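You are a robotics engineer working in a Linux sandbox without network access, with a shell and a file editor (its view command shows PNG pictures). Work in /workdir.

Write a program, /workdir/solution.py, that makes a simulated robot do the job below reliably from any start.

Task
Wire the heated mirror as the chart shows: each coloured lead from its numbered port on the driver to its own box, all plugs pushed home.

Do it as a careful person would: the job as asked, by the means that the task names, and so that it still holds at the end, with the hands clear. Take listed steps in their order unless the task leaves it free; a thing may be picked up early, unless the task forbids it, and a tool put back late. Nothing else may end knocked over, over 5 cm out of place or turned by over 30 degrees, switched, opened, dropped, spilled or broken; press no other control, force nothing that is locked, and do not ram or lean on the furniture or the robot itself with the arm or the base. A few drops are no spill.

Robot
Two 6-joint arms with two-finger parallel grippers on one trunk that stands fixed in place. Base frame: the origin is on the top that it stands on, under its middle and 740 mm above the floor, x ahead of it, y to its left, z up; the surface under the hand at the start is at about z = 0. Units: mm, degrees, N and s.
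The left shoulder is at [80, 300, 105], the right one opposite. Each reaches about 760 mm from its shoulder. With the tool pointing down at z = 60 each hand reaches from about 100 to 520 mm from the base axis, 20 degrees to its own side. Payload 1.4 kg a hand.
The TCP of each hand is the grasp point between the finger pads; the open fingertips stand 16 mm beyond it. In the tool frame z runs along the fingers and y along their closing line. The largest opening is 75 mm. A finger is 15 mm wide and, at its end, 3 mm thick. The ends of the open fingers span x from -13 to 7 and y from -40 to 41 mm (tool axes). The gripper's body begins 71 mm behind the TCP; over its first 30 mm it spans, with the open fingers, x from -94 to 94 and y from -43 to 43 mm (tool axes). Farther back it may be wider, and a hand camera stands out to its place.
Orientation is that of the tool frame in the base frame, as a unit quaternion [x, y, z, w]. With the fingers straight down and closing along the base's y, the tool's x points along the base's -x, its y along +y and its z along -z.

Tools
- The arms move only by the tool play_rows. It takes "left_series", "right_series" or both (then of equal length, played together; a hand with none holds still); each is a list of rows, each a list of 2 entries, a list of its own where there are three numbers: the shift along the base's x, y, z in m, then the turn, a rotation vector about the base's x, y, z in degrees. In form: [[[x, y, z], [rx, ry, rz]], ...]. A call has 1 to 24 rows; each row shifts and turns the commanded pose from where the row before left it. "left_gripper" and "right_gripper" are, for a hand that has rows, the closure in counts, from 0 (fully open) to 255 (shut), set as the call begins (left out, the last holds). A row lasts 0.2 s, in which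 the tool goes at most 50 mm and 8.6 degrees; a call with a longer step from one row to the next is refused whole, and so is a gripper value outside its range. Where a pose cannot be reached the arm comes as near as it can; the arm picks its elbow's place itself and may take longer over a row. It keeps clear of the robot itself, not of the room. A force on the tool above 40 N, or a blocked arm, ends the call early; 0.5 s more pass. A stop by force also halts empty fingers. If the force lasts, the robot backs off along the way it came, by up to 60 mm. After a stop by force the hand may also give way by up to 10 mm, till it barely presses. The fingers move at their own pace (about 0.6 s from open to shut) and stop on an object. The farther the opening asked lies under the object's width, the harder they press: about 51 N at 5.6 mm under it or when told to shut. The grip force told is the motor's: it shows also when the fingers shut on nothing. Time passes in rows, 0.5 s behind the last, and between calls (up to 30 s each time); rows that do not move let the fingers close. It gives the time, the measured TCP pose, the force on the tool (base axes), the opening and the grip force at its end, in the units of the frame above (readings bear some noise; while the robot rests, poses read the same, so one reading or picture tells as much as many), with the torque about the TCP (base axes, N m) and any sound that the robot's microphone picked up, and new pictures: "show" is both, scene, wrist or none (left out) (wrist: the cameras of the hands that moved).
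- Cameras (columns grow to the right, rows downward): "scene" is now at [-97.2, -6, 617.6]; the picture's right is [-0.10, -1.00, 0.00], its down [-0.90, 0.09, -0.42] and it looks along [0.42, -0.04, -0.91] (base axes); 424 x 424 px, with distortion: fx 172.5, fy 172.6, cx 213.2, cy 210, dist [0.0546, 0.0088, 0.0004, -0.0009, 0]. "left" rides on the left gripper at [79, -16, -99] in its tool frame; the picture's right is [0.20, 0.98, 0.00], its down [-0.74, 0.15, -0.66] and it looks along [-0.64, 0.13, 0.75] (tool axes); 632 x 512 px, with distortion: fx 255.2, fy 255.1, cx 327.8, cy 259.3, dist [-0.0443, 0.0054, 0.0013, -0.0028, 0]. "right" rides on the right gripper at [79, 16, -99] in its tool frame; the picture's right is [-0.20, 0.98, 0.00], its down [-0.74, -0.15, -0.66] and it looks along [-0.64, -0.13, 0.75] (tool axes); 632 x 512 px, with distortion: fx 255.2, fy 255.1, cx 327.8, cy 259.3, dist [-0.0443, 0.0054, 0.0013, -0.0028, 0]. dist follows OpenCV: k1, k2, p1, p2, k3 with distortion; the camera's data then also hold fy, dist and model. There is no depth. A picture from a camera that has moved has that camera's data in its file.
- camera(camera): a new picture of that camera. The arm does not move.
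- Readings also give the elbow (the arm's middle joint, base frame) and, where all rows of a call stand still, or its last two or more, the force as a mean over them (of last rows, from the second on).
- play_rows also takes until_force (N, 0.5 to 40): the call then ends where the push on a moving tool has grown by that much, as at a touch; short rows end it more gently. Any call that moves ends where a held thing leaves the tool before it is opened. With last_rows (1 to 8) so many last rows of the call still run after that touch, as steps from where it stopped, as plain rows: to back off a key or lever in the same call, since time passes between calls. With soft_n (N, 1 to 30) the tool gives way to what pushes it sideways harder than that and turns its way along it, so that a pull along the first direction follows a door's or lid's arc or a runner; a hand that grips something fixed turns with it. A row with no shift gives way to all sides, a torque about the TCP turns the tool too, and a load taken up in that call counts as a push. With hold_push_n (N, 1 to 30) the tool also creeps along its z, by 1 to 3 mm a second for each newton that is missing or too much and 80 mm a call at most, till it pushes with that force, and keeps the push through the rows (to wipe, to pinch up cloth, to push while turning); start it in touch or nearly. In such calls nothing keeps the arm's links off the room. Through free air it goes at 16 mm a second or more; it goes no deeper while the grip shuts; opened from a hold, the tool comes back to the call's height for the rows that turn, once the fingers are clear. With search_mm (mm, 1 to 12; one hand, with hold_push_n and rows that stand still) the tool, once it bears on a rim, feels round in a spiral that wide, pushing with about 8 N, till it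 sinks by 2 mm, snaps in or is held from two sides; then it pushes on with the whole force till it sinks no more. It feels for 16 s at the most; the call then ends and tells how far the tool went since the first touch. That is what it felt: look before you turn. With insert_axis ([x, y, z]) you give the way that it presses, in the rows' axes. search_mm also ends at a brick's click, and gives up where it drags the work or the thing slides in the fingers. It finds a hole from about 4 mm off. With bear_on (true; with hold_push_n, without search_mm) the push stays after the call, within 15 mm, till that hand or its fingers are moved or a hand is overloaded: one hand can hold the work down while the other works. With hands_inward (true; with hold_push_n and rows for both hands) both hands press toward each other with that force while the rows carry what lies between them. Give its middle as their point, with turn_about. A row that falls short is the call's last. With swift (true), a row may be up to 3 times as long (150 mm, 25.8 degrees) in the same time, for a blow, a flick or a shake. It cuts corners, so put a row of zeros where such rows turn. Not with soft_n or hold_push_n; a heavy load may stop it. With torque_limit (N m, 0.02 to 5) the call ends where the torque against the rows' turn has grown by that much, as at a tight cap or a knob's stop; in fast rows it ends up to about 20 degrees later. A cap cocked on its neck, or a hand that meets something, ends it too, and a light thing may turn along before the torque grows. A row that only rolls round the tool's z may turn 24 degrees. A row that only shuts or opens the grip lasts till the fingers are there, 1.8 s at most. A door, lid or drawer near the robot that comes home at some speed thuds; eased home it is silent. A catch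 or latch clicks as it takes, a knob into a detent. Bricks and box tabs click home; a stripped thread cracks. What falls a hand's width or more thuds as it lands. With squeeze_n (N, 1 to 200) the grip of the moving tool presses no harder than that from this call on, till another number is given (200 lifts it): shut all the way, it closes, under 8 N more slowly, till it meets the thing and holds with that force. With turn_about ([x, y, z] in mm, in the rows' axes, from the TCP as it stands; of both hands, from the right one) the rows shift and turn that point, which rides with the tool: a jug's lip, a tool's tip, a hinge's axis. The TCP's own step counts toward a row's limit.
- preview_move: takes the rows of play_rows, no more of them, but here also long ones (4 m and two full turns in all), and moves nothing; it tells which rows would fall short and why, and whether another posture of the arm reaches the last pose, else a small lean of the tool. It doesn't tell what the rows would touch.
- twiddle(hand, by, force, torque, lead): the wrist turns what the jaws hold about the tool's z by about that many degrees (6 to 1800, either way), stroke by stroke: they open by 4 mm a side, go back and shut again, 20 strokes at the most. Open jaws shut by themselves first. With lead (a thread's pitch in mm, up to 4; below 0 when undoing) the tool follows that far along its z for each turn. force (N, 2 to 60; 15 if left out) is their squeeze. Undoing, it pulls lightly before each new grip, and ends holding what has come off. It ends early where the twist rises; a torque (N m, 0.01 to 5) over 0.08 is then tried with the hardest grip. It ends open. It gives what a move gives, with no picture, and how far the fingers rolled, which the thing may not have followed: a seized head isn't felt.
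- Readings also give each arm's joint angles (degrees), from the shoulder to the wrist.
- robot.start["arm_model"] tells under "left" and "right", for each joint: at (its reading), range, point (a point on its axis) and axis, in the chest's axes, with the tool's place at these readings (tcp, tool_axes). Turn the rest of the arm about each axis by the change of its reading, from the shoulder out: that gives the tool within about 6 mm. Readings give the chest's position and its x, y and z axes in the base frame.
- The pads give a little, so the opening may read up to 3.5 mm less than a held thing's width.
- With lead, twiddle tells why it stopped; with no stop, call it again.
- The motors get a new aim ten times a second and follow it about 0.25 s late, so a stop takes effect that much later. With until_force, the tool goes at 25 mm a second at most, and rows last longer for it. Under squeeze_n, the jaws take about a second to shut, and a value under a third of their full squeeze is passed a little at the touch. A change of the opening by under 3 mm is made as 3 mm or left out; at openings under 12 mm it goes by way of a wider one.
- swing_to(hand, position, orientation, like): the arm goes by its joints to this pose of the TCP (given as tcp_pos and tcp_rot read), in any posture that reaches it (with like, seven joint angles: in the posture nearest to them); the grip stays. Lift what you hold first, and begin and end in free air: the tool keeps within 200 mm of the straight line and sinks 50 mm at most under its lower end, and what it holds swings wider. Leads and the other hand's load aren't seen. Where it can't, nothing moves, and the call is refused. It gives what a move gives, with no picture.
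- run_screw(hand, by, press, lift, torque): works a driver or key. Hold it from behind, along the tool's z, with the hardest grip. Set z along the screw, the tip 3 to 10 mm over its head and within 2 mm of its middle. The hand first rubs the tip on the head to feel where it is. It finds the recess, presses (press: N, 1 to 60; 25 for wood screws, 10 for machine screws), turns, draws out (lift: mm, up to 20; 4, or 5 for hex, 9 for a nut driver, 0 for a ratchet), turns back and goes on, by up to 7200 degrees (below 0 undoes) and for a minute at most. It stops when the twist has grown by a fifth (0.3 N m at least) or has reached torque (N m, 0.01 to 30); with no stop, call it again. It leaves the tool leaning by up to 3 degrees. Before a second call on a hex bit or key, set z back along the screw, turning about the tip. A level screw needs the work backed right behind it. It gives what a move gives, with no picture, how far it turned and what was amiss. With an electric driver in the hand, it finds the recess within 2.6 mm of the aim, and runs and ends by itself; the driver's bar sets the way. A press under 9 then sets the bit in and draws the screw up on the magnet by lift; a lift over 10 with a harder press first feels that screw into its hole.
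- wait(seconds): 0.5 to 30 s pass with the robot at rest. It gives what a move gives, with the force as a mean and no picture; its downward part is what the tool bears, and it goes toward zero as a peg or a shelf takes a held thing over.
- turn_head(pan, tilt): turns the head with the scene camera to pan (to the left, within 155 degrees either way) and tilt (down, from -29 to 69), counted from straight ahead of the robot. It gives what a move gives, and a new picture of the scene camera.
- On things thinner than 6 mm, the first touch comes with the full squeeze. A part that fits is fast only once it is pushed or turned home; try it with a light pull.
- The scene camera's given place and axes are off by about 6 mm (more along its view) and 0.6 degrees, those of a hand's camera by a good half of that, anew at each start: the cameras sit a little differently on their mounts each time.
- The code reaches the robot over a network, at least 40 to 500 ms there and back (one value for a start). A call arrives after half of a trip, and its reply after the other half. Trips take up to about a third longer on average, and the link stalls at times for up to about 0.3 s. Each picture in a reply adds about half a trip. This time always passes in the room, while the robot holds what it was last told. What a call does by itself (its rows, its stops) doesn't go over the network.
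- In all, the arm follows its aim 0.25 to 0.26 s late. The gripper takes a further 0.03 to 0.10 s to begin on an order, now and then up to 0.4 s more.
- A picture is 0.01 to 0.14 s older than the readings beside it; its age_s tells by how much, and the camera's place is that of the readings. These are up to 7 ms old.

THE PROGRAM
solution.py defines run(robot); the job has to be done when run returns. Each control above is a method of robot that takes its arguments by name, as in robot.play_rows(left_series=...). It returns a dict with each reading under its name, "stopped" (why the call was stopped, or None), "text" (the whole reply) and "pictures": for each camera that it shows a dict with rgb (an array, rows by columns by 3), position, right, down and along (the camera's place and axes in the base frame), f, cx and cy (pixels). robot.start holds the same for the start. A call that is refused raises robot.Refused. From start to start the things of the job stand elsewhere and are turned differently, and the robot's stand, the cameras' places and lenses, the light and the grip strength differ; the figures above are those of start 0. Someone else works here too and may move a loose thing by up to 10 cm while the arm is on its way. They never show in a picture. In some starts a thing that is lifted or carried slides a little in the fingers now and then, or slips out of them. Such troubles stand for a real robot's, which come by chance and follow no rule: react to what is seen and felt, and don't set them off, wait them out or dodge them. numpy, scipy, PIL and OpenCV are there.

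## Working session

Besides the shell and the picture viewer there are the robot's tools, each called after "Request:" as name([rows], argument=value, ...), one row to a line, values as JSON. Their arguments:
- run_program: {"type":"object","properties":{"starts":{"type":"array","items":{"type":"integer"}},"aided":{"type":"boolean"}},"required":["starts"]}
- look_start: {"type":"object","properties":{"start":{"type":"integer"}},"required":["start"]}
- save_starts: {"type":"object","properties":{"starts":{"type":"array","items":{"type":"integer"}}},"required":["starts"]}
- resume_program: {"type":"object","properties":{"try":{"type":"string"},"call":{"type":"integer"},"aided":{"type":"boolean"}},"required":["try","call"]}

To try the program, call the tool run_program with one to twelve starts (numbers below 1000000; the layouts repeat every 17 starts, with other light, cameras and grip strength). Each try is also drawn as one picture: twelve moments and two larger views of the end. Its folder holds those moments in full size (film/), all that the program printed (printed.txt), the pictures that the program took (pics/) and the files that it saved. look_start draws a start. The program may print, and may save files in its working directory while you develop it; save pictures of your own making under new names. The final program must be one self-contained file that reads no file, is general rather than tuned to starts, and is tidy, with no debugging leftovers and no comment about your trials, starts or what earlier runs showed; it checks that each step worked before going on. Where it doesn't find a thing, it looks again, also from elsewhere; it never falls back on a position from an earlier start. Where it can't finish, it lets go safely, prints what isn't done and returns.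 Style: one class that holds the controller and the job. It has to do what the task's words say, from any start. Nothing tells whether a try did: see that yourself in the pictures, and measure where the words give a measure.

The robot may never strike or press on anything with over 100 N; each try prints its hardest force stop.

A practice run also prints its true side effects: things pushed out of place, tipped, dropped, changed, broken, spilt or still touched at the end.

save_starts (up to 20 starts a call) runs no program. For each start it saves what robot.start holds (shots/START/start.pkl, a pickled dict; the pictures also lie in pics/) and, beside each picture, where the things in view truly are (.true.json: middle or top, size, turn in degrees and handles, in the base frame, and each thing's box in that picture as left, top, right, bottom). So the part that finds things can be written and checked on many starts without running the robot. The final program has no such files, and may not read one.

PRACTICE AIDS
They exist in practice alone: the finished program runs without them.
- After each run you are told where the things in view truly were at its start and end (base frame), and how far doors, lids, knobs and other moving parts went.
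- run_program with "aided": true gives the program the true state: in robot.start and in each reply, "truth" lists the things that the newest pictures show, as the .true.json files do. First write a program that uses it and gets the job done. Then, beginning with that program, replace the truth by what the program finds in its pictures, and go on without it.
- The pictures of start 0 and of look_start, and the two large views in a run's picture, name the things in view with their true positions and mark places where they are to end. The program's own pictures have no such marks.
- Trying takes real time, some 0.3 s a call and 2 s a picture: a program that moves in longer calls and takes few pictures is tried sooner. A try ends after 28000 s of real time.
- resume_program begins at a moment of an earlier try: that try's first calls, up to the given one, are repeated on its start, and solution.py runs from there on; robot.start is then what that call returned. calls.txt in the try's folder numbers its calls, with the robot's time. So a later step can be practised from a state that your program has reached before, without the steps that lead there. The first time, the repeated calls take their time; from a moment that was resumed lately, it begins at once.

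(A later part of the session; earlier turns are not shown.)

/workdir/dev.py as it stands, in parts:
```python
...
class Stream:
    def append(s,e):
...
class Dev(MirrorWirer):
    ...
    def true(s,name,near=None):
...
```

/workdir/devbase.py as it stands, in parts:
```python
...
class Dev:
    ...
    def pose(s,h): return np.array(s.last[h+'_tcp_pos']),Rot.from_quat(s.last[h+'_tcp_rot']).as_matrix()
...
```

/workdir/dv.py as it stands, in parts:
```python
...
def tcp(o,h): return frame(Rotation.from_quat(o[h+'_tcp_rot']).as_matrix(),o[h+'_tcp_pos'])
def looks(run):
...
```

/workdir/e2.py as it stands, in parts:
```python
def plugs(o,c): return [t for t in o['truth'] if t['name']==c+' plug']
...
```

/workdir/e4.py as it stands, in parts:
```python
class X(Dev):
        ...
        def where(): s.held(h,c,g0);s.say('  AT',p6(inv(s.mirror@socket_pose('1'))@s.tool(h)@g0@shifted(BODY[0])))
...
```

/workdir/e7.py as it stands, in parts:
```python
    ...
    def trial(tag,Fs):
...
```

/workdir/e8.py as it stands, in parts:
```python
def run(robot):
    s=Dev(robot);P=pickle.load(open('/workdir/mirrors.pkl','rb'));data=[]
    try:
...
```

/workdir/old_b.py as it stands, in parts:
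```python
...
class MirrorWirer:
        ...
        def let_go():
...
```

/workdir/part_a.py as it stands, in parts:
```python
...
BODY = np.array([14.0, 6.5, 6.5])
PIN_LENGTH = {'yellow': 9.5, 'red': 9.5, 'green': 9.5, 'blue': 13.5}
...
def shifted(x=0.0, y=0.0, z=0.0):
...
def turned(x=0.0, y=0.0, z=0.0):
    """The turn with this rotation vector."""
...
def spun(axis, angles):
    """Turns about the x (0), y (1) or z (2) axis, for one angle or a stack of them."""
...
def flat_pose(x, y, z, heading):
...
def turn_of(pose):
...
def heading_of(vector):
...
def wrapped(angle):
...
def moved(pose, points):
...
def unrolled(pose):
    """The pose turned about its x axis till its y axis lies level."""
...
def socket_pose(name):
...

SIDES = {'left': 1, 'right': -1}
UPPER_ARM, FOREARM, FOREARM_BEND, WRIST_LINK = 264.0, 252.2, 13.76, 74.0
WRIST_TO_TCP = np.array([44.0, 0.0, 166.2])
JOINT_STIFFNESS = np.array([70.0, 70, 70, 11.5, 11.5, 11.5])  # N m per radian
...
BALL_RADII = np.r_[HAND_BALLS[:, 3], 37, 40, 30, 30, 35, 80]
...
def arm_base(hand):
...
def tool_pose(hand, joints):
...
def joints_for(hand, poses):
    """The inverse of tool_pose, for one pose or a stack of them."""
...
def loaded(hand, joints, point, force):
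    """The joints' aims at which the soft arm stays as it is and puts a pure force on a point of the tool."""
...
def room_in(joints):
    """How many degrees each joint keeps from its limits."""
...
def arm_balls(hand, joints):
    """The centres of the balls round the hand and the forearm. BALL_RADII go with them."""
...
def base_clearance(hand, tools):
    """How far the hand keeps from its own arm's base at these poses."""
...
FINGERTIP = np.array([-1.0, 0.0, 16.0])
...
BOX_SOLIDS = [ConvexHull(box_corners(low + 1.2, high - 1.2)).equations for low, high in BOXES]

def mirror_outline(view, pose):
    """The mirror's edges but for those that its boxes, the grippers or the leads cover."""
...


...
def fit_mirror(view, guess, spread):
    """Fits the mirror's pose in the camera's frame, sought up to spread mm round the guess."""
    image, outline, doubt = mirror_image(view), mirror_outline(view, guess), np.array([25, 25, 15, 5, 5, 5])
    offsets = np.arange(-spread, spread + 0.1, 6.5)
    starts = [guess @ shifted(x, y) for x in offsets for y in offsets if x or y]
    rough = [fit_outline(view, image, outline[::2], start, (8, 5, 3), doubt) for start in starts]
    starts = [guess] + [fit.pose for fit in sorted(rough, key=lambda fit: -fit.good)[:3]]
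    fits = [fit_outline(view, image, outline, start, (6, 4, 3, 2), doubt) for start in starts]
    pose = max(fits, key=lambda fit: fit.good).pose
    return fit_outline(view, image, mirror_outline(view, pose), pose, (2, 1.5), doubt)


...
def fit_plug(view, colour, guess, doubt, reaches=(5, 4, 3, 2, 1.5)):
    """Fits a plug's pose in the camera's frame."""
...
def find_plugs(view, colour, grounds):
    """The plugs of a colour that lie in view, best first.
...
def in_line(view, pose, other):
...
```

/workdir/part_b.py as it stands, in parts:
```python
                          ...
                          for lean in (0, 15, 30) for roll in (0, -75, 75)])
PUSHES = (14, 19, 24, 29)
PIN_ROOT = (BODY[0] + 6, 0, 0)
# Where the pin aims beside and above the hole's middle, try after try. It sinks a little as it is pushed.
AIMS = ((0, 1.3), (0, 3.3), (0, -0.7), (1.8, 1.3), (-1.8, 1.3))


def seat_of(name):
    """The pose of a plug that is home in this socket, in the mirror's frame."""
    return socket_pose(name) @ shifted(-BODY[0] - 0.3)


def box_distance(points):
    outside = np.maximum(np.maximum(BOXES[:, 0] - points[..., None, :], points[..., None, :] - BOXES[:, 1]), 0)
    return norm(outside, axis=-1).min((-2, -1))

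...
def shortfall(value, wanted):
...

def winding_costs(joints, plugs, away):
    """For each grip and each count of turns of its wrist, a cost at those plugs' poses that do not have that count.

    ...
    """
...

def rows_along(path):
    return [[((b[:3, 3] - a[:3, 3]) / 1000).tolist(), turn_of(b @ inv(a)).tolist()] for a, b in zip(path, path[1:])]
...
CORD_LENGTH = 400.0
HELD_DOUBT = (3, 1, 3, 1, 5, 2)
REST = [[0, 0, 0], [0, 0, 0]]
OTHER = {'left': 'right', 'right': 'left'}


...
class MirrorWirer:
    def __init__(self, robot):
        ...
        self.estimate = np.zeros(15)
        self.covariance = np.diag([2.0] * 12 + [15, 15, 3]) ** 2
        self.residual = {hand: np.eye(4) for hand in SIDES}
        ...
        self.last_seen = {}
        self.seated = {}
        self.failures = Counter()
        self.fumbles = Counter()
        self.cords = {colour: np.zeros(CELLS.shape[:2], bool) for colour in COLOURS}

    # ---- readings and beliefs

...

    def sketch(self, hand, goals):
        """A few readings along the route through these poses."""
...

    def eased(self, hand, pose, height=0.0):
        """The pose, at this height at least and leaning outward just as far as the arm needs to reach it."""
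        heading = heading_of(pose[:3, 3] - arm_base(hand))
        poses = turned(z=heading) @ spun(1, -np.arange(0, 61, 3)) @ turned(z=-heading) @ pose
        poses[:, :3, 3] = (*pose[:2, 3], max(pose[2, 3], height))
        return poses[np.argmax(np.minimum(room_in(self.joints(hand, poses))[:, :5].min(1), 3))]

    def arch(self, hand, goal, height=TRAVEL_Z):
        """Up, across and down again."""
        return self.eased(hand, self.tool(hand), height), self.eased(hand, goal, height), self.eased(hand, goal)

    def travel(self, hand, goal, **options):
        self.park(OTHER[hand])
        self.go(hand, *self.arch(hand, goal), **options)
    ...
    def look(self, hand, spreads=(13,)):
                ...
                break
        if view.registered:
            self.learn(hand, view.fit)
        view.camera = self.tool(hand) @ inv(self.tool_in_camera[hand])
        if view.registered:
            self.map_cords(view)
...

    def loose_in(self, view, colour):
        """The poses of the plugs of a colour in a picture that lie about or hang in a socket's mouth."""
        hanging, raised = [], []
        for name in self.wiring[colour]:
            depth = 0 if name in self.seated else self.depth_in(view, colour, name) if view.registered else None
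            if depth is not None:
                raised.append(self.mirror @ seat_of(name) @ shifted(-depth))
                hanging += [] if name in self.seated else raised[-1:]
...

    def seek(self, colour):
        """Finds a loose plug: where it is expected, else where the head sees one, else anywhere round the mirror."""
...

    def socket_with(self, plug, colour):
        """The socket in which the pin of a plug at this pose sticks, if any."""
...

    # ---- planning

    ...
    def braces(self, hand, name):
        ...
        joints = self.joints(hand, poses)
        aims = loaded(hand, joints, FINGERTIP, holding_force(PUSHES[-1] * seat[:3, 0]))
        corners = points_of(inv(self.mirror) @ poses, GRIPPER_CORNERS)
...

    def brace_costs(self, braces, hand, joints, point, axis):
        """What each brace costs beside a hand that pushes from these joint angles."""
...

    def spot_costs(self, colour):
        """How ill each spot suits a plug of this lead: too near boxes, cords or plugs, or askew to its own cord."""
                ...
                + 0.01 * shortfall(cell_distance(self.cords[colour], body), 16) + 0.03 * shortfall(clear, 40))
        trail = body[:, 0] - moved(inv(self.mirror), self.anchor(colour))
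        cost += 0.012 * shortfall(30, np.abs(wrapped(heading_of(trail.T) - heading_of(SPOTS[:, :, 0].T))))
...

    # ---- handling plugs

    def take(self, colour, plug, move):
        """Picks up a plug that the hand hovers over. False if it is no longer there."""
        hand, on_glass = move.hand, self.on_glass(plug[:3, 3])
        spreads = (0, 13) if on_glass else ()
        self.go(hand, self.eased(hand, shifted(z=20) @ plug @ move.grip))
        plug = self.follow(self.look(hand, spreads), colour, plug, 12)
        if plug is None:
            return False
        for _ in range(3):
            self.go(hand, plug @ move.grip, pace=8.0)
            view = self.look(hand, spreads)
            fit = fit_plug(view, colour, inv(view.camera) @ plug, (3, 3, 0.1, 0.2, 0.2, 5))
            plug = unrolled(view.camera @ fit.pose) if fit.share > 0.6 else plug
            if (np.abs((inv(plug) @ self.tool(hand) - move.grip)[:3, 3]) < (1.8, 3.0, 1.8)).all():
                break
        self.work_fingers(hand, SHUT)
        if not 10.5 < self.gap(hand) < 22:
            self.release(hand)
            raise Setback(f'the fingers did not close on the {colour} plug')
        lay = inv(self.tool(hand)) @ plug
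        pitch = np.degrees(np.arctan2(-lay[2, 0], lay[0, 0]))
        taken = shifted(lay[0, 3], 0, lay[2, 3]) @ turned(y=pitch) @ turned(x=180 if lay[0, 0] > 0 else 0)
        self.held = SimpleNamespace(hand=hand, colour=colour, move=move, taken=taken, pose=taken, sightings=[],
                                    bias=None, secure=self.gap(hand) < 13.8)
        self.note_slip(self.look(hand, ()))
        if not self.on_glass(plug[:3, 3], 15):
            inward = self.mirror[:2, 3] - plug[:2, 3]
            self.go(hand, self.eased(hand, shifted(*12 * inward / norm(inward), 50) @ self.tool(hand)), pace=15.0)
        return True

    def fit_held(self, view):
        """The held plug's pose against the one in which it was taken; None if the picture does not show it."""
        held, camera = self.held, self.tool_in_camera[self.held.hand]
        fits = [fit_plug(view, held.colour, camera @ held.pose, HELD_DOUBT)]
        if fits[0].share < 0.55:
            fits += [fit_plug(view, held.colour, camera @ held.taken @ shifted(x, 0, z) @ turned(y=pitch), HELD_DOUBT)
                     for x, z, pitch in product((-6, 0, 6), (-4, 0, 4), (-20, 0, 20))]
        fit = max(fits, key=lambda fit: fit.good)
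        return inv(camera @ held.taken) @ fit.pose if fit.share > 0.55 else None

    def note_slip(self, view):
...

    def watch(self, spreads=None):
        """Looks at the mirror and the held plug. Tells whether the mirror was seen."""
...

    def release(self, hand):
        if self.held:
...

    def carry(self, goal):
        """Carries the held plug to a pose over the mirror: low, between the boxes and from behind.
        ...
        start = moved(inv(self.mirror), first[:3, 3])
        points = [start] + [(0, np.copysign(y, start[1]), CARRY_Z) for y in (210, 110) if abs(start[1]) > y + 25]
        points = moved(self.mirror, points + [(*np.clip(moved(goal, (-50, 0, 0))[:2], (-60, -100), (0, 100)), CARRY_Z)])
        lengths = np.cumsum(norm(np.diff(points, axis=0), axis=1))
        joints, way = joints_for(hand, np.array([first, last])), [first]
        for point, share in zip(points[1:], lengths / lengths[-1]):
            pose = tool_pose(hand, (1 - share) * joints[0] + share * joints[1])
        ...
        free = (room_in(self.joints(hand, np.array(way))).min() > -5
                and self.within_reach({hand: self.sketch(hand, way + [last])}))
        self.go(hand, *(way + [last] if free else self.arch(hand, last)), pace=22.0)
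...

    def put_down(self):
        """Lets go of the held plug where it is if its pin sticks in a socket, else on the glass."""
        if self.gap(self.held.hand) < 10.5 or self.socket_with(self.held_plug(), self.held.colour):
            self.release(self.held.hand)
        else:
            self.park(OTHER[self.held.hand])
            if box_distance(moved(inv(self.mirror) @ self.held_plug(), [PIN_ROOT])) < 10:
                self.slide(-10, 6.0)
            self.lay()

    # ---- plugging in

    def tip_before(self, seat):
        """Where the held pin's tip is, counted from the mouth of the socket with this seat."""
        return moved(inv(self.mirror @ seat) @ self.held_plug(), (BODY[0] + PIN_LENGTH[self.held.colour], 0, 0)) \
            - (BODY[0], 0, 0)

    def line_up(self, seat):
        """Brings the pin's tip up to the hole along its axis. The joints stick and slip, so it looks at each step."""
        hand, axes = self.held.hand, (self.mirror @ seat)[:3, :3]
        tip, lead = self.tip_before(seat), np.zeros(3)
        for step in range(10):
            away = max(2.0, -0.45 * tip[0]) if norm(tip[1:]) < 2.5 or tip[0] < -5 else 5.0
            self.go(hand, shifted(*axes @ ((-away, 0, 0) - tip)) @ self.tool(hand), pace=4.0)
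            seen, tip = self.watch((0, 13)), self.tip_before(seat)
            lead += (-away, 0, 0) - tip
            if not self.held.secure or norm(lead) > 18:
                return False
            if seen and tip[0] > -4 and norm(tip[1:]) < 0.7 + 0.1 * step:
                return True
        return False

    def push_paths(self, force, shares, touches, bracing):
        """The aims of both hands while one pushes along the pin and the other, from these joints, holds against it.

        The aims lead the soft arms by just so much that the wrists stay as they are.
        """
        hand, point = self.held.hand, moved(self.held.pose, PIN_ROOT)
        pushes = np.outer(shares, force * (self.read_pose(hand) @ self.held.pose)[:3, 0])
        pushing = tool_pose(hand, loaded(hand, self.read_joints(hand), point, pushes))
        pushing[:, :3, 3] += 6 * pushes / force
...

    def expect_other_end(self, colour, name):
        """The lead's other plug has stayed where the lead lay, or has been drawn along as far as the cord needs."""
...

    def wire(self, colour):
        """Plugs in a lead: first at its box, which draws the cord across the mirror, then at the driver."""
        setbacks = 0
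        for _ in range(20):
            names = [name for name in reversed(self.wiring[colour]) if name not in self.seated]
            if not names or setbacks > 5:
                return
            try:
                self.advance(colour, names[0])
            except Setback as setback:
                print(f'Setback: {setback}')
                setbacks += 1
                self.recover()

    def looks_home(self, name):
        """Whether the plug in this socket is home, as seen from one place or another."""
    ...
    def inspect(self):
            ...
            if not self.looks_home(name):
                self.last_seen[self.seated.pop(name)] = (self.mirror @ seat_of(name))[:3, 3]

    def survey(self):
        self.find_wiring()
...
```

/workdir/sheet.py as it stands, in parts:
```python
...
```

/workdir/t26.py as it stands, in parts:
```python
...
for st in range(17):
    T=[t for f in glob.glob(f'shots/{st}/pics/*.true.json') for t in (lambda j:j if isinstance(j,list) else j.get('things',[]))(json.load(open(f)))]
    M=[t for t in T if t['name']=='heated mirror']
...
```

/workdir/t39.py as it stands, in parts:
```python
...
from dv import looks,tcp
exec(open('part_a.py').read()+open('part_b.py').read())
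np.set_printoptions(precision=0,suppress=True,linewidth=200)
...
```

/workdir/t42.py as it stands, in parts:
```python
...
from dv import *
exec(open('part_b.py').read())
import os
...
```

```bash
cd /workdir && awk '$1>=180 && $1<=207' runs/026_start10/trace.txt | grep -av " look " | sed -E 's/ +/ /g; s/out of reach, approached as far as the arm can//' | cut -c1-170; cat > t44.py <<'E'
from dv import *
for e in looks('026_start10'):
    if e['hand']=='right' and e['n']>183:
        T=tcp(e['state'],'right');print(e['n'],T[:3,3],joints_for('right',T),'%.0f'%base_clearance('right',T))
E
python3 t44.py; tail -n 12 runs/026_start10/calls.txt | cut -c1-150 | head -5
```

```text
180 267 ADVANCE yellow LAMP A
188 291 seek yellow calls 8 [ -73.7 -221.1 9.6 6.9 -111.5] [(179, -228, 10, -15.0, 76)]
188 291 endings LAMP A [0.5 inf inf inf 2.2 inf 3.4 inf] [ 0 0 0 0 30 0 30 0] calls 0
188 291 plan yellow LAMP A from [ -73.7 -221.1 -111.5] [inf inf inf inf inf 4.4 inf 4.3] 7 [-80. -30. 144.]
190 296 plug [ 182.8 -227.8 13. 0. 16.3 -104.1] [(179, -228, 10, -15.0, 76)]
190 296 plan yellow LAMP A from [ -77.5 -222.1 -110. ] [inf inf inf inf inf 4.1 4.8 4.4] 5 [-80. -30. 132.]
192 300 plug [ 181.4 -230.1 12.4 0. 12.1 -105. ] [(179, -228, 10, -15.0, 76)]
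199 307 TEXT ["right hand : row 3 (row 3: the arm would meet the robot's body; short by 11.0 mm and 0.0 degrees)"]
199 307 took right 7 gap 12.1 held [ 0.2 -0.2 -0.6 -1. ]
199 307 LAY yellow right 7 [-80. -30. 144.]
200 307 preview right hand would fall short: (row 1: the arm would meet the robot's body; short by 20.0 mm and 0.0 degrees; an
201 308 TEXT ["right hand : row 1 (row 1: the arm would meet the robot's body; short by 17.0 mm and 0.0 degrees)"]
201 308 SETBACK the right hand did not arrive
201 308 LAY yellow right 7 [-80. -30. 144.]
202 308 preview right hand would fall short: (row 1: the arm would meet the robot's body; short by 20.0 mm and 0.0 degrees; an
203 309 TEXT ["right hand : row 1 (row 1: the arm would meet the robot's body; short by 17.0 mm and 0.0 degrees)"]
205 311 TEXT ["right hand : row 1 (row 1: the arm would meet the robot's body; short by 18.0 mm and 0.0 degrees)"]
206 312 TEXT ["right hand : row 1 (row 1: the arm would meet the robot's body; short by 24.0 mm and 0.0 degrees)"]
207 313 ADVANCE yellow LAMP A
188 [ 209.7 -188.   143.2] [ 35.7  -8.8 108.6  80.3   0.3  -3.6] 88
190 [ 176.3 -235.8   80.4] [ 22.8 -37.9 139.3  66.2  15.5  45.6] -7
192 [ 175.3 -234.2   43.2] [ 11.1 -43.  150.7  58.5  27.   57.5] -11
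194 [ 174.8 -235.6   20.8] [ 15.2 -40.6 154.5  52.4  22.8  52.9] -13
196 [ 174.8 -236.9   20.4] [ 15.  -41.  154.7  52.5  22.6  53.2] -12
198 [ 174.2 -237.    19.7] [ 15.2 -40.7 154.7  52.4  22.4  53. ] -12
203 308.9 s play_rows
204 310.5 s play_rows
205 311.4 s play_rows
206 312.3 s play_rows
207 313.3 s play_rows
```

```bash
cd /workdir && cat > p1.py <<'E'
import re
def sub(s,old,new):
    assert s.count(old)==1,(s.count(old),old[:70]);return s.replace(old,new)
def between(s,start,end,new):
    assert s.count(start)==1,(s.count(start),start);i=s.index(start);j=s.index(end,i+1);return s[:i]+new+s[j:]
E
cat > p2.py <<'E'
from p1 import *
a=open('bak26_a.py').read()
a=sub(a,'''    starts = [guess @ shifted(x, y) for x in offsets for y in offsets if x or y]
''','''    starts = [guess @ shifted(x, y) for x in offsets for y in offsets if x or y]
    if spread > 20:
        trials = np.random.default_rng(0).normal(0, (3, 3, 3, 12, 12, 12), (450, 6))
        starts += [turned(*trial[:3]) @ shifted(*trial[3:]) @ guess for trial in trials]
''')
a=sub(a,'''sought up to spread mm round the guess."""''','''sought up to spread mm round the guess; if far, also askew."""''')
a=sub(a,'''def mirror_outline(view, pose):''','''def box_solids(pose):
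    """The mirror's boxes, if it is at this pose."""
    return [faces @ inv(pose) for faces in BOX_SOLIDS]


def mirror_outline(view, pose):''')
open('part_a.py','w').write(a)

b=open('bak26_b.py').read()
b=between(b,'PUSHES = (14','def seat_of','''PIN_ROOT = (BODY[0] + 6, 0, 0)
FIRM_PUSH = 30
# Try after try at a socket: how far beside the hole's middle the pin aims, and the forces of the pushes.
TRIES = ((0, (14, 20, 26)), (0, (16, 22, 30)), (1.4, (16, 24, 33)), (-1.4, (16, 24, 33)), (0, (16, 28, 33)))
# The pin aims this far above the hole's middle, as it sinks a little under a push.
AIM_ABOVE = 1.3
# How far a plug is rocked, up and down, under a hard push.
ROCKING = 4.5
# The part of its cord's bend by which a plug that was laid down turns back.
SPRING_BACK = 0.55


''')
b=between(b,'def winding_costs','def rows_along','''def winding_costs(joints, plugs, middle):
    """For each grip and each count of turns of its wrist, a cost at those plugs' poses that do not have that count.

    A plug that is moved at one count keeps within half a turn of the middle heading, so its cord gets no loop.
    """
    headings = middle + wrapped(heading_of(plugs[:, :3, 0].T) - middle)
    turns = joints[..., 0] + joints[..., 5] + [[0 if grip.forward else 180] for grip in GRIPS] - headings
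    return 3.0 * (np.round(turns / 360)[:, None] != [[-1], [0], [1]])


def push_aims(push, shares, nods):
    """The aims of a hand that pushes with these shares of its force and nods round the pin's root.

    They lead the soft arm by just so much that the wrist stays as it is.
    """
    tools = tool_pose(push.hand, push.joints) @ shifted(*push.point) @ spun(1, nods) @ shifted(*-push.point)
    aims = tool_pose(push.hand, loaded(push.hand, joints_for(push.hand, tools), push.point, np.outer(shares, push.force)))
    aims[:, :3, 3] += np.outer(shares, 6 * push.force / norm(push.force))
    return list(aims)


def brace_aims(push, joints, shares, touches):
    """The aims of the other hand, which holds against that push from these joint angles."""
    force = holding_force(np.outer(shares, push.force), np.array(touches)[:, None])
    return list(tool_pose(OTHER[push.hand], loaded(OTHER[push.hand], joints, FINGERTIP, force)))


''')
b=sub(b,"OTHER = {'left': 'right', 'right': 'left'}\n","TIME_ALLOWED = 5000.0\n")
b=sub(b,"np.diag([2.0] * 12 + [15, 15, 3]) ** 2","np.diag([2, 2, 2, 3, 3, 3.5] * 2 + [15, 15, 3]) ** 2")
b=sub(b,'''        self.seated = {}
''','''        self.seated = {}
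        self.snapped = set()
        self.hanging = {}
        self.known_endings = {}
        self.laid = []
''')
b=between(b,'    def eased(','    def arch(','''    def eased(self, hand, pose, height=0.0):
        """The pose, leaning outward just as far as the arm needs to reach it.

        Given a height, it is also lifted to that and taken clear of the arm's base.
        """
        heading = heading_of(pose[:3, 3] - arm_base(hand))
        poses = turned(z=heading) @ spun(1, -np.arange(0, 61, 3)) @ turned(z=-heading) @ pose
        poses[:, :3, 3] = (*pose[:2, 3], max(pose[2, 3], height))
        if height:
            poses[:, :3, 3] += np.outer(1.5 * shortfall(base_clearance(hand, poses), 25), turned(z=heading)[:3, 0])
        return poses[np.argmax(np.minimum(room_in(self.joints(hand, poses))[:, :5].min(1), 3))]

''')
b=sub(b,'''        if view.registered:
            self.map_cords(view)
''','''        if view.registered:
            self.map_cords(view)
            view.blinds += box_solids(inv(view.camera) @ self.mirror)
''')
b=between(b,'    def loose_in(','    def seek(','''    def loose_in(self, view, colour):
        """The poses of the plugs of a colour that lie about in a picture."""
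        raised = [self.mirror @ seat_of(name) for name in self.wiring[colour] if name in self.seated]
        lying = [plug.pose for plug in find_plugs(view, colour, self.grounds)]
        return [pose for pose in lying if not any(in_line(view, pose, other) for other in raised)]

''')
b=between(b,'    def socket_with(','    # ---- planning','''    def hanging_in(self, name):
        """The pose of the plug that was left part way in this socket."""
        return self.mirror @ seat_of(name) @ shifted(-self.hanging[name])

''')
b=sub(b,"holding_force(PUSHES[-1] * seat[:3, 0])","holding_force(FIRM_PUSH * seat[:3, 0])")
b=between(b,'    def brace_costs(','    def spot_costs(','''    def brace_costs(self, braces, push):
        """What each brace costs beside a hand that makes this push."""
        aims = loaded(push.hand, push.joints, push.point, push.force)
        own = arm_balls(push.hand, np.array([push.joints, push.joints, aims]))
        apart = norm(braces.balls[:, :, :, None] - own[:, None, None], axis=-1) - BALL_RADII[:, None] - BALL_RADII
        return braces.cost + 0.02 * shortfall(apart.min((0, 2, 3)), 45) + 0.1 * shortfall(apart.min((0, 2, 3)), 18)

    def way_to_brace(self, pose):
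        return self.mirror @ shifted(z=25) @ inv(self.mirror) @ pose

    def has_room(self, push, brace, margin):
        """Whether the robot lets the hands go to a push and a brace and load them, even if nearer by margin."""
        other, shares = OTHER[push.hand], (0.25, 0.5, 0.75, 1)
        reaching = list(tool_pose(push.hand, np.linspace(self.read_joints(push.hand), push.joints, 6)))
        toward = (reaching[-1] - brace)[:2, 3]
        way = self.sketch(other, (*self.arch(other, shifted(z=25) @ brace, CARRY_Z + 10), brace), 15)
        way = [shifted(*min(index / 4, 1) * margin * toward / norm(toward)) @ pose for index, pose in enumerate(way)]
        return self.within_reach({
            push.hand: reaching + reaching[-1:] * 14 + push_aims(push, shares, np.zeros(4)),
            other: way[:1] * 5 + way + brace_aims(push, joints_for(other, way[-1]), shares, np.ones(4))})

    def find_brace(self, braces, push, margin, count):
        """The first of so many best braces for which the robot has room beside this push; None if there is none."""
        best = braces.poses[np.argsort(self.brace_costs(braces, push))[:count]]
        return next((brace for brace in best if self.has_room(push, brace, margin)), None)

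    def planned_push(self, grip, name, lean, force=FIRM_PUSH):
        seat = self.mirror @ seat_of(name) @ turned(x=lean)
        return SimpleNamespace(hand=grip.hand, joints=self.joints(grip.hand, seat @ grip.pose),
                               point=moved(inv(grip.pose), PIN_ROOT), force=force * seat[:3, 0])

    def ending_cost(self, grip, name, lean, braces):
        """What it costs by the arms' model to push a plug into a socket with this grip, leaning round the pin."""
        push = self.planned_push(grip, name, lean)
        before = self.mirror @ seat_of(name) @ turned(x=lean) @ shifted(-35) @ grip.pose
        joints = np.array([push.joints, self.joints(grip.hand, before)])
        aims = loaded(grip.hand, push.joints, push.point, push.force)
        room = min(room_in(joints).min() - 4, room_in(aims).min())
        base = base_clearance(grip.hand, tool_pose(grip.hand, np.array([*joints, aims]))).min()
        if room < 0 or base < -45:
            return np.inf
        return (self.brace_costs(braces, push).min(initial=np.inf) + 0.02 * abs(lean) + 0.03 * shortfall(room, 10)
                + 0.01 * shortfall(base, 20) + grip.cost)

    def endings(self, name):
        """For each grip, the cost of pushing a plug into this socket and the best lean round the pin.

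        The robot is asked about the promising ones, as it keeps its arms clear of itself in its own way.
        """
        known = self.known_endings.get(name)
        if known and norm(moved(inv(known.mirror) @ self.mirror, BRACE_POINTS) - BRACE_POINTS, axis=1).max() < 20:
            return known
        for hand in SIDES:
            self.park(hand)
        braces = {hand: self.braces(OTHER[hand], name) for hand in SIDES}
        modelled = np.array([[self.ending_cost(grip, name, lean, braces[grip.hand]) for lean in LEANS] for grip in GRIPS])
        costs = modelled + 3
        for row, column in zip(*np.unravel_index(np.argsort(modelled, axis=None)[:24], costs.shape)):
            grip, cost = GRIPS[row], modelled[row, column]
            for force, extra in ((FIRM_PUSH, 0), (24, 1.2)):
                if cost + extra < min(costs[row].min(), costs.min() + 2):
                    push = self.planned_push(grip, name, LEANS[column], force)
                    if self.find_brace(braces[grip.hand], push, 12, 3) is not None:
                        costs[row, column] = cost + extra
        self.known_endings[name] = SimpleNamespace(mirror=self.mirror, costs=costs.min(1),
                                                   leans=np.take(LEANS, costs.argmin(1)))
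        return self.known_endings[name]

''')
b=sub(b,'''    def way_to_brace(self, pose):
        return self.mirror @ shifted(z=25) @ inv(self.mirror) @ pose

''','')
b=sub(b,"PIN_ROOT = (BODY[0] + 6, 0, 0)\n","LEANS = (0, 10, -10, 20, -20, 30, -30)\nPIN_ROOT = (BODY[0] + 6, 0, 0)\n")
b=between(b,'    def sketch(','    def eased(','''    def sketch(self, hand, goals, count):
        """So many readings along the route through these poses."""
        path = self.route(hand, goals, 30.0)
        return [path[index] for index in np.linspace(0, len(path) - 1, count).astype(int)]

''')
b=between(b,'        trail = body[:, 0] - moved','    # ---- handling plugs','''        cost += 0.008 * shortfall(15, np.abs(self.bends(colour))) + 0.004 * shortfall(230 + self.side(colour) * body[:, 2, 1], 170)
        for spot in self.laid:
            cost += 0.6 * ((norm((SPOTS - spot)[:, :2, 3], axis=1) < 60) & (SPOTS[:, :3, 0] @ spot[:3, 0] > 0.95))
        return np.where((clear > 18) & (apart > 22) & (np.abs(self.bends(colour)) < 110), cost, np.inf)

    def side(self, colour):
        """1 if a lead comes onto the mirror from the right, else -1."""
        return -np.sign(moved(inv(self.mirror), self.origins[colour][:3, 3])[1])

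    def bends(self, colour):
        """How far a plug at each spot is turned from its cord, which trails in between the boxes at one side."""
        return wrapped(heading_of(SPOTS[:, :, 0].T) - heading_of((SPOTS[:, :2, 3] - (0, -230 * self.side(colour))).T))

    def plan(self, colour, plug, name):
        """For each grip, the best next move of a loose plug: into its socket, or to a spot for another grip.

        Both plugs of a lead turn round the same way, by the near side, so the cord keeps its natural bight.
        """
        def winding(poses):
            joints = np.array([self.joints(grip.hand, poses @ grip.pose) for grip in GRIPS])
            return winding_costs(joints, poses, self.estimate[14] + 135 * self.side(colour))

        known, spots = self.endings(name), self.mirror @ SPOTS
        rests = spots @ spun(2, -SPRING_BACK * self.bends(colour))
        laying = winding(spots) + [[self.grip_cost(grip, spots)] for grip in GRIPS] + self.spot_costs(colour)
        taking = winding(rests) + [[self.grip_cost(grip, rests, 20)] for grip in GRIPS]
        here, home = np.moveaxis(winding(np.array([plug, self.mirror @ seat_of(name)])), -1, 0)
        endings = known.costs + [0.5 * self.failures[name, index] for index in range(len(GRIPS))]
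        to_go = ending = endings[:, None] + home
        for _ in range(3):
            onward = 0.9 + (taking + to_go[..., None]).min((0, 1))
            to_go = np.minimum(to_go, (laying + onward).min(-1))
        moves = []
        for index, (grip, lean, count) in enumerate(zip(GRIPS, known.leans, here.argmin(1))):
            costs = laying[index, count] + onward
            move = SimpleNamespace(index=index, hand=grip.hand, grip=grip.pose, lean=lean, spot=SPOTS[costs.argmin()],
                                   ends=ending[index, count] <= costs.min(),
                                   cost=self.grip_cost(grip, plug) + min(ending[index, count], costs.min()))
            if name in self.hanging:
                move.grip, move.ends, move.cost = turned(x=lean) @ grip.pose, True, endings[index]
            move.cost += 0.7 * self.fumbles[index]
            moves.append(move)
        return moves

''')
b=between(b,'    def take(','    def watch(','''    def take(self, colour, plug, move):
        """Picks up a lying plug that the hand hovers over. False if it is no longer there."""
        hand = move.hand
        self.go(hand, self.eased(hand, shifted(z=20) @ plug @ move.grip))
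        plug = self.follow(self.look(hand, (0, 13) if self.on_glass(plug[:3, 3]) else ()), colour, plug, 12)
        if plug is None:
            return False
        self.grasp(colour, plug, move)
        if not self.on_glass(plug[:3, 3], 15):
            inward = self.mirror[:2, 3] - plug[:2, 3]
            self.go(hand, self.eased(hand, shifted(*12 * inward / norm(inward)) @ self.tool(hand), 65), pace=15.0)
        return True

    def take_hanging(self, colour, name, move):
        """Takes hold of the plug that was left part way in a socket."""
        try:
            self.grasp(colour, self.hanging_in(name), move)
        finally:
            del self.hanging[name]
        self.held.socket = name

    def grasp(self, colour, plug, move):
        """Steers the open fingers round a plug and shuts them."""
        hand, on_glass = move.hand, self.on_glass(plug[:3, 3])
        for _ in range(4):
            self.go(hand, plug @ move.grip, pace=8.0)
            on_mirror = inv(self.mirror) @ plug
            view = self.look(hand, (0, 13) if on_glass else ())
            plug = self.mirror @ on_mirror
            fit = fit_plug(view, colour, inv(view.camera) @ plug, (3, 3, 0.1, 0.2, 0.2, 5))
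            plug = unrolled(view.camera @ fit.pose) if fit.share > 0.6 else plug
            if (np.abs((inv(plug) @ self.tool(hand) - move.grip)[:3, 3]) < (1.8, 3.0, 1.8)).all():
                break
        self.work_fingers(hand, SHUT)
        if not 10.5 < self.gap(hand) < 22:
            self.release(hand)
            raise Setback(f'the fingers did not close on the {colour} plug')
        lay = inv(self.tool(hand)) @ plug
        pitch = np.degrees(np.arctan2(-lay[2, 0], lay[0, 0]))
        taken = shifted(lay[0, 3], 0, lay[2, 3]) @ turned(y=pitch) @ turned(x=180 if lay[0, 0] > 0 else 0)
        sight = inv(self.tool_in_camera[hand] @ taken)[:3, 3]
        self.held = SimpleNamespace(hand=hand, colour=colour, move=move, taken=taken, pose=taken, socket=None,
                                    sight=-sight / norm(sight), sightings=[], felt=0.0, trust=0.2 if view.registered else 0.6,
                                    secure=self.gap(hand) < 13.8)

    def fit_held(self, view, near):
        """The held plug's pose against the one in which it was taken; None if the picture does not show it."""
        held, camera = self.held, self.tool_in_camera[self.held.hand]
        fits = [fit_plug(view, held.colour, camera @ held.pose, HELD_DOUBT)]
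        if fits[0].share < 0.55 and not near:
            fits += [fit_plug(view, held.colour, camera @ held.taken @ shifted(x, 0, z) @ turned(y=pitch), HELD_DOUBT)
                     for x, z, pitch in product((-6, 0, 6), (-4, 0, 4), (-20, 0, 20))]
        fit = max(fits, key=lambda fit: fit.good)
        return inv(camera @ held.taken) @ fit.pose if fit.share > 0.55 else None

    def note_slip(self, view):
        """Corrects where the plug sits in the fingers.

        A picture tells its direction well, but its distance and pitch less so. These count by how far it has slipped.
        """
        held = self.held
        near = box_distance(moved(inv(self.mirror) @ self.held_plug(), [PIN_ROOT])) < 12
        slip = self.fit_held(view, near)
        if slip is None:
            return
        along = held.sight @ slip[:3, 3]
        across = slip[:3, 3] - along * held.sight
        if not (near and held.sightings and norm(across - held.sightings[-1][:3]) < 2):
            held.sightings = [earlier for earlier in held.sightings if norm(earlier[:3] - across) < 0.8]
            held.sightings.append(np.r_[across, np.add((along, turn_of(slip)[1]), SIGHT_OFFSETS)])
        along, pitch = np.median(held.sightings, axis=0)[3:]
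        trust = held.trust + 0.15 * shortfall(1.5, norm(across))
        along *= min(trust + (along / 9) ** 2, 0.9)
        pitch *= min(trust + (pitch / 6) ** 2, 1.0)
        held.pose = held.taken @ shifted(*across + (along + held.felt) * held.sight) @ turned(y=pitch)
        tips = moved(inv(held.pose), FINGERTIP)
        held.secure = -12 < tips[0] < 2 and tips[2] < 0 and abs(pitch) < 12 and self.gap(held.hand) < 13.8

''')
b=sub(b,"HELD_DOUBT = (3, 1, 3, 1, 5, 2)\n","HELD_DOUBT = (3, 1, 3, 1, 5, 2)\n# Blur makes a held plug look nearer and raises its nose, by this much.\nSIGHT_OFFSETS = (1.8, 1.2)\n")
b=between(b,'    def release(','    def carry(','''    def let_go(self, hand):
        held = self.held
        if held:
            self.last_seen[held.colour] = self.held_plug()[:3, 3]
            if held.socket:
                self.hanging[held.socket] = np.clip(PIN_LENGTH[held.colour] - self.tip_before(held.socket)[0], 1, 7)
        self.held = None
        self.work_fingers(hand, OPEN)

    def release(self, hand):
        """Opens the fingers and takes the hand away."""
        self.let_go(hand)
        self.park(OTHER[hand])
        self.go(hand, self.eased(hand, self.tool(hand) @ shifted(z=-55), 60), pace=20.0)

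''')
b=sub(b,'''        points = [start] + [(0, np.copysign(y, start[1]), CARRY_Z) for y in (210, 110) if abs(start[1]) > y + 25]
''','''        lane = -25 if self.held.colour in self.seated.values() else 5
        points = [start] + [(lane, np.copysign(y, start[1]), CARRY_Z) for y in (210, 110) if abs(start[1]) > y + 25]
''')
b=sub(b,"zip(points[1:], lengths / lengths[-1]):","zip(points[1:], np.minimum(1.3 * lengths / lengths[-1], 1)):")
b=sub(b,"self.sketch(hand, way + [last])}))","self.sketch(hand, way + [last], 18)}))")
b=sub(b,"        self.release(hand)\n\n    def put_down","        self.laid.append(spot)\n        self.release(hand)\n\n    def put_down")
b=between(b,'    def put_down(','    def expect_other_end','''    def put_down(self):
        """Lets go of the held plug where it is if its pin may be in a socket, else on the glass."""
        if self.gap(self.held.hand) < 10.5 or self.held.socket:
            self.release(self.held.hand)
        else:
            self.park(OTHER[self.held.hand])
            if box_distance(moved(inv(self.mirror) @ self.held_plug(), [PIN_ROOT])) < 12:
                self.slide(-12, 6.0)
            self.lay()

    # ---- plugging in

    def tip_before(self, name):
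        """Where the held pin's tip is, counted from the mouth of this socket."""
        return moved(inv(self.mirror @ socket_pose(name)) @ self.held_plug(), (BODY[0] + PIN_LENGTH[self.held.colour], 0, 0))

    def bring_before(self, name):
        """Carries the held plug to a little before its socket. False if it is not held well enough to go on."""
        held = self.held
        before = seat_of(name) @ shifted(-PIN_LENGTH[held.colour] - 24, 0, AIM_ABOVE) @ turned(x=held.move.lean)
        self.carry(shifted(z=40) @ before)
        if not (self.watch() and held.secure):
            return False
        for distance in (0, 9):
            self.go(held.hand, self.holding(before @ shifted(distance)), pace=12.0)
            self.watch((0, 13))
        return held.secure

    def line_up(self, name, aside):
        """Brings the pin's tip up to the hole along its axis. The joints stick and slip, so it looks at each step."""
        hand, axes, aim = self.held.hand, (self.mirror @ socket_pose(name))[:3, :3], (0, aside, AIM_ABOVE)
        tip, lead = self.tip_before(name) - aim, np.zeros(3)
        for step in range(10):
            away = max(2.5, -0.45 * tip[0]) if norm(tip[1:]) < 2.5 or tip[0] < -6 else 6.0
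            self.go(hand, shifted(*axes @ ((-away, 0, 0) - tip)) @ self.tool(hand), pace=4.0)
            seen, tip = self.watch((0, 13)), self.tip_before(name) - aim
            lead += (-away, 0, 0) - tip
            if not self.held.secure or norm(lead) > 18:
                return False
            if seen and tip[0] > -5 and norm(tip[1:]) < 0.7 + 0.1 * step:
                return True
        return False

    def push_from(self, tool, name, force):
        """The push into a socket from this pose of the tool that holds the plug."""
        hand = self.held.hand
        joints = self.joints(hand, tool)
        axis = (tool_pose(hand, joints) @ inv(tool) @ self.mirror @ socket_pose(name))[:3, 0]
        return SimpleNamespace(hand=hand, joints=joints, point=moved(self.held.pose, PIN_ROOT), force=force * axis)

    def brace(self, name):
        """Sets the free hand's shut fingers on the glass where they can hold the mirror against the push."""
        other = OTHER[self.held.hand]
        tool = self.holding(seat_of(name) @ shifted(-5) @ turned(x=self.held.move.lean))
        braces = self.braces(other, name)
        for margin, force in ((12, FIRM_PUSH), (4, FIRM_PUSH), (4, 23)):
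            brace = self.find_brace(braces, self.push_from(tool, name, force), margin, 12)
            if brace is not None:
                on_mirror = inv(self.mirror) @ brace
                self.go(other, *self.arch(other, shifted(z=25) @ brace, CARRY_Z + 10), closure=SHUT)
                self.look(other)
                self.go(other, self.mirror @ shifted(z=-3) @ on_mirror, pace=7.0)
                return
        raise Setback('the free hand cannot hold the mirror')

    def push(self, name, force, rocking):
        """One push along the pin, as near to this force as the arms have room for, let up again at once."""
        hand, other, rows = self.held.hand, OTHER[self.held.hand], range(23)
        shares = np.interp(rows, (2, 9, 12, 19), (0, 1, 1, 0))
        touches = np.interp(rows, (0, 2, 20, 22), (0, 1, 1, 0))
        nods = rocking * np.interp(rows, (0, 2, 9, 12, 19, 21), (0, -1, -1, 1, 1, 0))
        for less in range(0, 12, 2):
            push = self.push_from(self.tool(hand), name, force - less)
            paths = {hand: push_aims(push, shares, nods), other: brace_aims(push, self.read_joints(other), shares, touches)}
            series = {side + '_series': rows_along(path) for side, path in paths.items()}
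            if (norm(list(series.values()), axis=-1) < (0.049, 8.5)).all() and self.within_reach(paths):
                self.call('play_rows', **series)
                return
        raise Setback('the arms have no room to push')

    def drive_home(self, name, forces, rocking):
        """Pushes ever harder till the plug snaps home. Gives up if the pin has missed the hole."""
        for force in forces:
            if 'snap' not in self.sounds:
                self.push(name, force, rocking if force > 20 else 0)
            if 'snap' in self.sounds:
                return True
            stopped = self.state['stopped']
            self.watch((13, 39))
            if stopped or self.tip_before(name)[0] < 2 or not self.held.secure:
                break
        return False

    def withdraw(self, name):
        """Pulls lightly on the plug. Tells whether it came away; if not, the pull is let up again."""
        def place():
            return moved(inv(self.mirror @ socket_pose(name)), self.tool(self.held.hand)[:3, 3])[0]

        start, depth = place(), np.clip(self.tip_before(name)[0], 0, PIN_LENGTH[self.held.colour])
        self.slide(-depth - 15, 4.0)
        seen = self.watch((0, 13, 39))
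        if seen and start - place() > depth + 5:
            self.held.socket = None
            return True
        self.slide(depth + 15 - (start - place()), 4.0)
        return False

    def note_miss(self, name, depth):
        """The pin has met the box's face when it seemed this deep in. That tells how far from the camera it is held."""
        held = self.held
        slope = (inv(self.mirror @ socket_pose(name)) @ self.tool(held.hand) @ held.taken)[0, :3] @ held.sight
        change = np.clip(-depth * slope / (slope ** 2 + 0.05), -8, 8) * (1.0 if depth < 2 else 0.5)
        held.felt += change
        held.pose = held.taken @ shifted(*change * held.sight) @ inv(held.taken) @ held.pose

    def insert(self, name):
        """Takes the held plug to its socket and pushes it home. If that fails, it is still held."""
        hand, colour, move = self.held.hand, self.held.colour, self.held.move
        if not (self.held.socket or self.bring_before(name)):
            return False
        self.brace(name)
        self.sounds = ''
        for count, (aside, forces) in enumerate(TRIES):
            if not self.held.socket:
                if not self.line_up(name, aside):
                    return False
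                self.held.socket = name
                self.slide(4 - self.tip_before(name)[0], 2.0)
            if self.drive_home(name, forces, ROCKING * (-1) ** count):
                return True
            depth = self.tip_before(name)[0]
            if self.withdraw(name):
                self.note_miss(name, depth)
                self.sounds = ''
            elif name in self.snapped and count and depth > PIN_LENGTH[colour] - 2.5:
                return True
            else:
                self.let_go(hand)
                self.take_hanging(colour, name, move)
        return False

    # ---- the job itself

    def best_move(self, colour, plug, name):
        move = min(self.plan(colour, plug, name), key=lambda move: move.cost)
        if np.isinf(move.cost):
            raise Setback(f'no hand can take the {colour} plug where it is')
        return move

    def fetch(self, colour, name):
        """Finds a loose plug of a lead and takes it with the grip that suits it best. False if it has moved."""
        plug = self.seek(colour)
        self.origins.setdefault(colour, plug)
        self.last_seen[colour] = plug[:3, 3]
        move = self.best_move(colour, plug, name)
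        for _ in range(3):
            self.fumbles[move.index] += 1
            self.travel(move.hand, shifted(z=60) @ plug @ move.grip, closure=OPEN)
            view = self.look_at_mirror(move.hand) if self.on_glass(plug[:3, 3]) else self.look(move.hand, ())
            expected, plug = plug, self.follow(view, colour, plug, 40)
            if plug is None:
                break
            self.fumbles[move.index] -= 1
            moves = self.plan(colour, plug, name)
            move, best = moves[move.index], self.best_move(colour, plug, name)
            if move.cost < best.cost + 0.5 and expected[:3, 0] @ plug[:3, 0] > 0.8:
                self.fumbles[move.index] += 1
                return self.take(colour, plug, move)
            move = best
        return False

    def resume(self, colour, name):
        """Goes back to the plug that was left part way in a socket."""
        move = self.best_move(colour, self.hanging_in(name), name)
        self.fumbles[move.index] += 1
        self.travel(move.hand, shifted(z=50) @ self.hanging_in(name) @ move.grip, closure=OPEN)
        if not self.look_at_mirror(move.hand).registered:
            return False
        self.go(move.hand, self.eased(move.hand, shifted(z=20) @ self.hanging_in(name) @ move.grip))
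        self.look(move.hand, (0, 13))
        self.take_hanging(colour, name, move)
        return True

    def advance(self, colour, name):
        """Moves a plug of a lead a step on: into its socket, or to where a better grip can take it."""
        self.endings(name)
        if not (self.resume if name in self.hanging else self.fetch)(colour, name):
            return
        move = self.held.move
        self.fumbles.clear()
        self.failures[name, move.index] += move.ends
        if move.ends and self.held.secure and self.insert(name):
            self.held, self.laid, self.seated[name] = None, [], colour
            self.snapped.add(name)
            self.expect_other_end(colour, name)
            self.release(move.hand)
        else:
            self.put_down()

''')
b=between(b,'    def wire(','    def looks_home','''    def wire(self, colour):
        """Plugs in a lead, first at the driver, then at its box."""
        setbacks = 0
        for _ in range(16):
            names = [name for name in self.wiring[colour] if name not in self.seated]
            if not names or setbacks > 5 or self.state['time'] > TIME_ALLOWED:
                return
            try:
                self.advance(colour, names[0])
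            except Setback as setback:
                print(f'Setback: {setback}')
                setbacks += 1
                self.recover()

''')
b=sub(b,'''                self.last_seen[self.seated.pop(name)] = (self.mirror @ seat_of(name))[:3, 3]
''','''                self.last_seen[self.seated.pop(name)] = (self.mirror @ seat_of(name))[:3, 3]
                self.hanging[name] = 2.0
''')
open('part_b.py','w').write(b)
a=sub(a,"SIDES = {'left': 1, 'right': -1}\n","SIDES = {'left': 1, 'right': -1}\nOTHER = {'left': 'right', 'right': 'left'}\n")
open('part_a.py','w').write(a)
E
python3 p2.py && cat > t37.py <<'E'
# offline check of the planner over all layouts: sequence of moves for each plug
import json,glob,time,sys,pickle
exec(open('part_a.py').read()+open('part_b.py').read())
np.set_printoptions(precision=0,suppress=True,linewidth=200)
class R:
    start={}
M=pickle.load(open('mirrors.pkl','rb'))
class S(MirrorWirer):
    def park(s,h): pass
    def find_brace(s,braces,push,margin,count):
        b=base_clearance(push.hand,tool_pose(push.hand,loaded(push.hand,push.joints,push.point,push.force)))
        return 1 if b>-5 and (s.brace_costs(braces,push)-braces.cost).min()<.7 else None
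W={'yellow':['1','LAMP A'],'blue':['2','SENSOR'],'red':['3','HEATER'],'green':['4','LAMP B']}
for st in map(int,sys.argv[1:]):
    T=[t for f in glob.glob(f'shots/{st}/pics/*.true.json') for t in (lambda j:j if isinstance(j,list) else j.get('things',[]))(json.load(open(f)))]
    s=S(R);s.estimate[12:]=M[st];s.wiring=W;out='%d %s'%(st,s.estimate[12:])
    for c in ('green','yellow','blue','red'):
        P=[t for t in T if t['name']==c+' plug']
        if not P: continue
        t=min(P,key=lambda t:norm(np.array(t['centre'])-s.mirror[:3,3]));plug=flat_pose(*t['centre'],180+wrapped(2*(t['yaw']+90))/2);s.origins[c]=plug;txt=''
        for name in W[c]:
            txt+=' |'
            for i in range(5):
                m=min(s.plan(c,plug,name),key=lambda m:m.cost);txt+=' %s%d'%(m.hand[0],m.index%4)+('(%.1f)'%m.cost if i==0 else '')
                if m.ends or np.isinf(m.cost): break
                k=np.argmin(np.abs(SPOTS-m.spot).sum((1,2)));bend=s.bends(c)[k];txt+='b%d'%bend if abs(bend)>25 else '';plug=s.mirror@m.spot@turned(z=-SPRING_BACK*bend)
            s.seated[name]=c;s.expect_other_end(c,name);p=s.last_seen[c];plug=flat_pose(*p[:2],7,heading_of(p-moved(s.mirror,(0,-150*s.side(c),0)))-15*s.side(c))
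        out+=' '+c[0].upper()+txt[2:]
    print(' '.join(out.replace('. ',' ').replace('.]',']').split()))
E
(python3 t37.py 0 1 2 3 4 5 6 7 8 > v/p1.txt & python3 t37.py 9 10 11 12 13 14 15 16 > v/p2.txt; wait); cat v/p1.txt v/p2.txt
```

```text
0 [288 -26 -11] G l2(3.6) l0b100 r0 | l1(3.4) l0b100 r0 Y r1(2.8) r0b-52 l0 | r1(2.9) r0b-52 l0 B l1(1.8) l0 | l1(3.7) r1 R r1(1.8)b29 r0 | r1(1.7)b26 l3
1 [ 294 -132 1] G l1(2.6) r1 r0 | l1(2.8) r1 r0 Y r1(1.8) r0 | r1(3.7) r0b-100 l0 B l1(2.0) l0 | l1(1.9) r3 R r1(1.4) r0 | r1(1.7) l3
2 [300 15 -6] G l1(2.2) l0 | l1(3.2) l0b100 r0 Y r1(2.7) r0b-52 l0 | r1(2.9) r0b-52 l0 B l1(1.5) l0 | l1(2.1) r1 R r1(1.9)b26 r0 | r1(1.7)b26 l1
3 [ 305 -188 11] G r1(1.5) r0 | l1(3.0)b-33 r1 r0 Y r1(2.0) r0 | r1(2.8) l1 B l1(2.0)b-33 l0 | l1(1.6)b-33 r1 R r1(1.5) r0 | r1(1.9) l3
4 [330 175 3] G l1(1.8) l0 | l1(3.6) l0b100 r0 Y r1(2.6) l1 l0 | l1(1.7) l0 B l1(1.4) l0 | l1(1.8) r3 R r1(2.1) r0 | r1(1.7) l3
5 [ 300 -220 -11] G r1(1.4) r0 | r1(1.7) r0 Y r1(1.9) r0 | r1(3.7) r0b-100 l0 B l1(2.2) l0 | l1(1.9) r3 R r1(1.4) r0 | r0(4.6) l3
6 [250 -20 -9] G l2(3.0) r2 | l2(3.7) l0b100 r0 Y r2(3.2) r0b-76 l0 | r1(3.1) r0b-76 l0 B l1(1.7) l0 | l1(4.1) r3 R r1(1.9)b34 r0 | r1(2.3)b34 l1
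7 [ 318 -148 -12] G l1(2.7) r1b40 r0 | r1(1.8)b40 r0 Y r1(2.3) r0 | r1(3.1) r0b-76 l0 B l1(2.0) l0 | l1(5.0) r3 R r1(1.4) r0 | r1(1.6) l3
8 [ 321 -173 4] G r3(1.7) r0 | l1(2.9)b-25 r1 r0 Y r1(1.9) r0 | r1(4.1) r0b-100 l0 B l1(2.1) l0 | l1(1.5) r1 R r1(1.4) r0 | r1(1.8) l3
9 [303 167 3] G l1(1.8) l0 | l1(3.8) l0b100 r0 Y l1(1.4) l0 | l1(1.7) l0 B l1(1.4) l0 | l1(1.7) r3 R r1(2.1)b26 r0 | r1(1.9)b26 l3
10 [233 -2 5] G l2(3.3) l0b76 r0 | l1(3.2) l0 Y r2(3.3) l2 | r1(3.3) r0 B l2(2.2) l0 | l1(4.3) r3
11 [ 319 -152 4] G l1(2.7) r1 r0 | l1(2.8) r1 r0 Y r1(1.9) r0 | r1(3.8) r0b-100 l0 B l1(1.9) l0 | l1(1.5) r1 R r1(1.4) r0 | r1(1.7) l3
12 [290 9 7] G l1(2.8) l0b64 r0 | l1(2.9) l0b64 r0 Y r1(3.2) r0b-100 l0 | r1(3.2) r0b-100 l0 B l1(1.6) l0 | l1(1.7) r1 R r1(1.6) r0 | r1(2.3) l1
13 [279 69 -3] Y r1(2.8) r0b-64 l0 | l2(2.3)b-40 l0 B l1(1.4) l0 | l1(2.0) r3 R r2(2.4) r0 | r2(3.2) l3
14 [ 317 -199 3] G r3(1.7) r0 | l1(2.9)b-28 r1 r0 Y r1(1.9) r0 | r1(4.2) r0b-100 l0 B l1(2.1)b-28 l0 | l1(1.5)b-28 r1 R r1(1.4) r0 | r1(1.9) l3
15 [281 29 1] G l1(2.3) l0 | l1(3.1) l0b88 r0 Y r2(3.3) r0b-64 l0 | r1(3.3) r0b-64 l0 B l1(1.6) l0 | l1(2.0) r1
16 [280 130 3] G l1(1.8) l0 | l1(3.4) l0b100 r0 Y r1(2.7) l1b-28 l0 | r1(2.8) l1b-28 l0 B l1(1.4) l0 | l1(1.6) r3 R r1(2.1)b26 r0 | r1(2.6)b26 l3
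```

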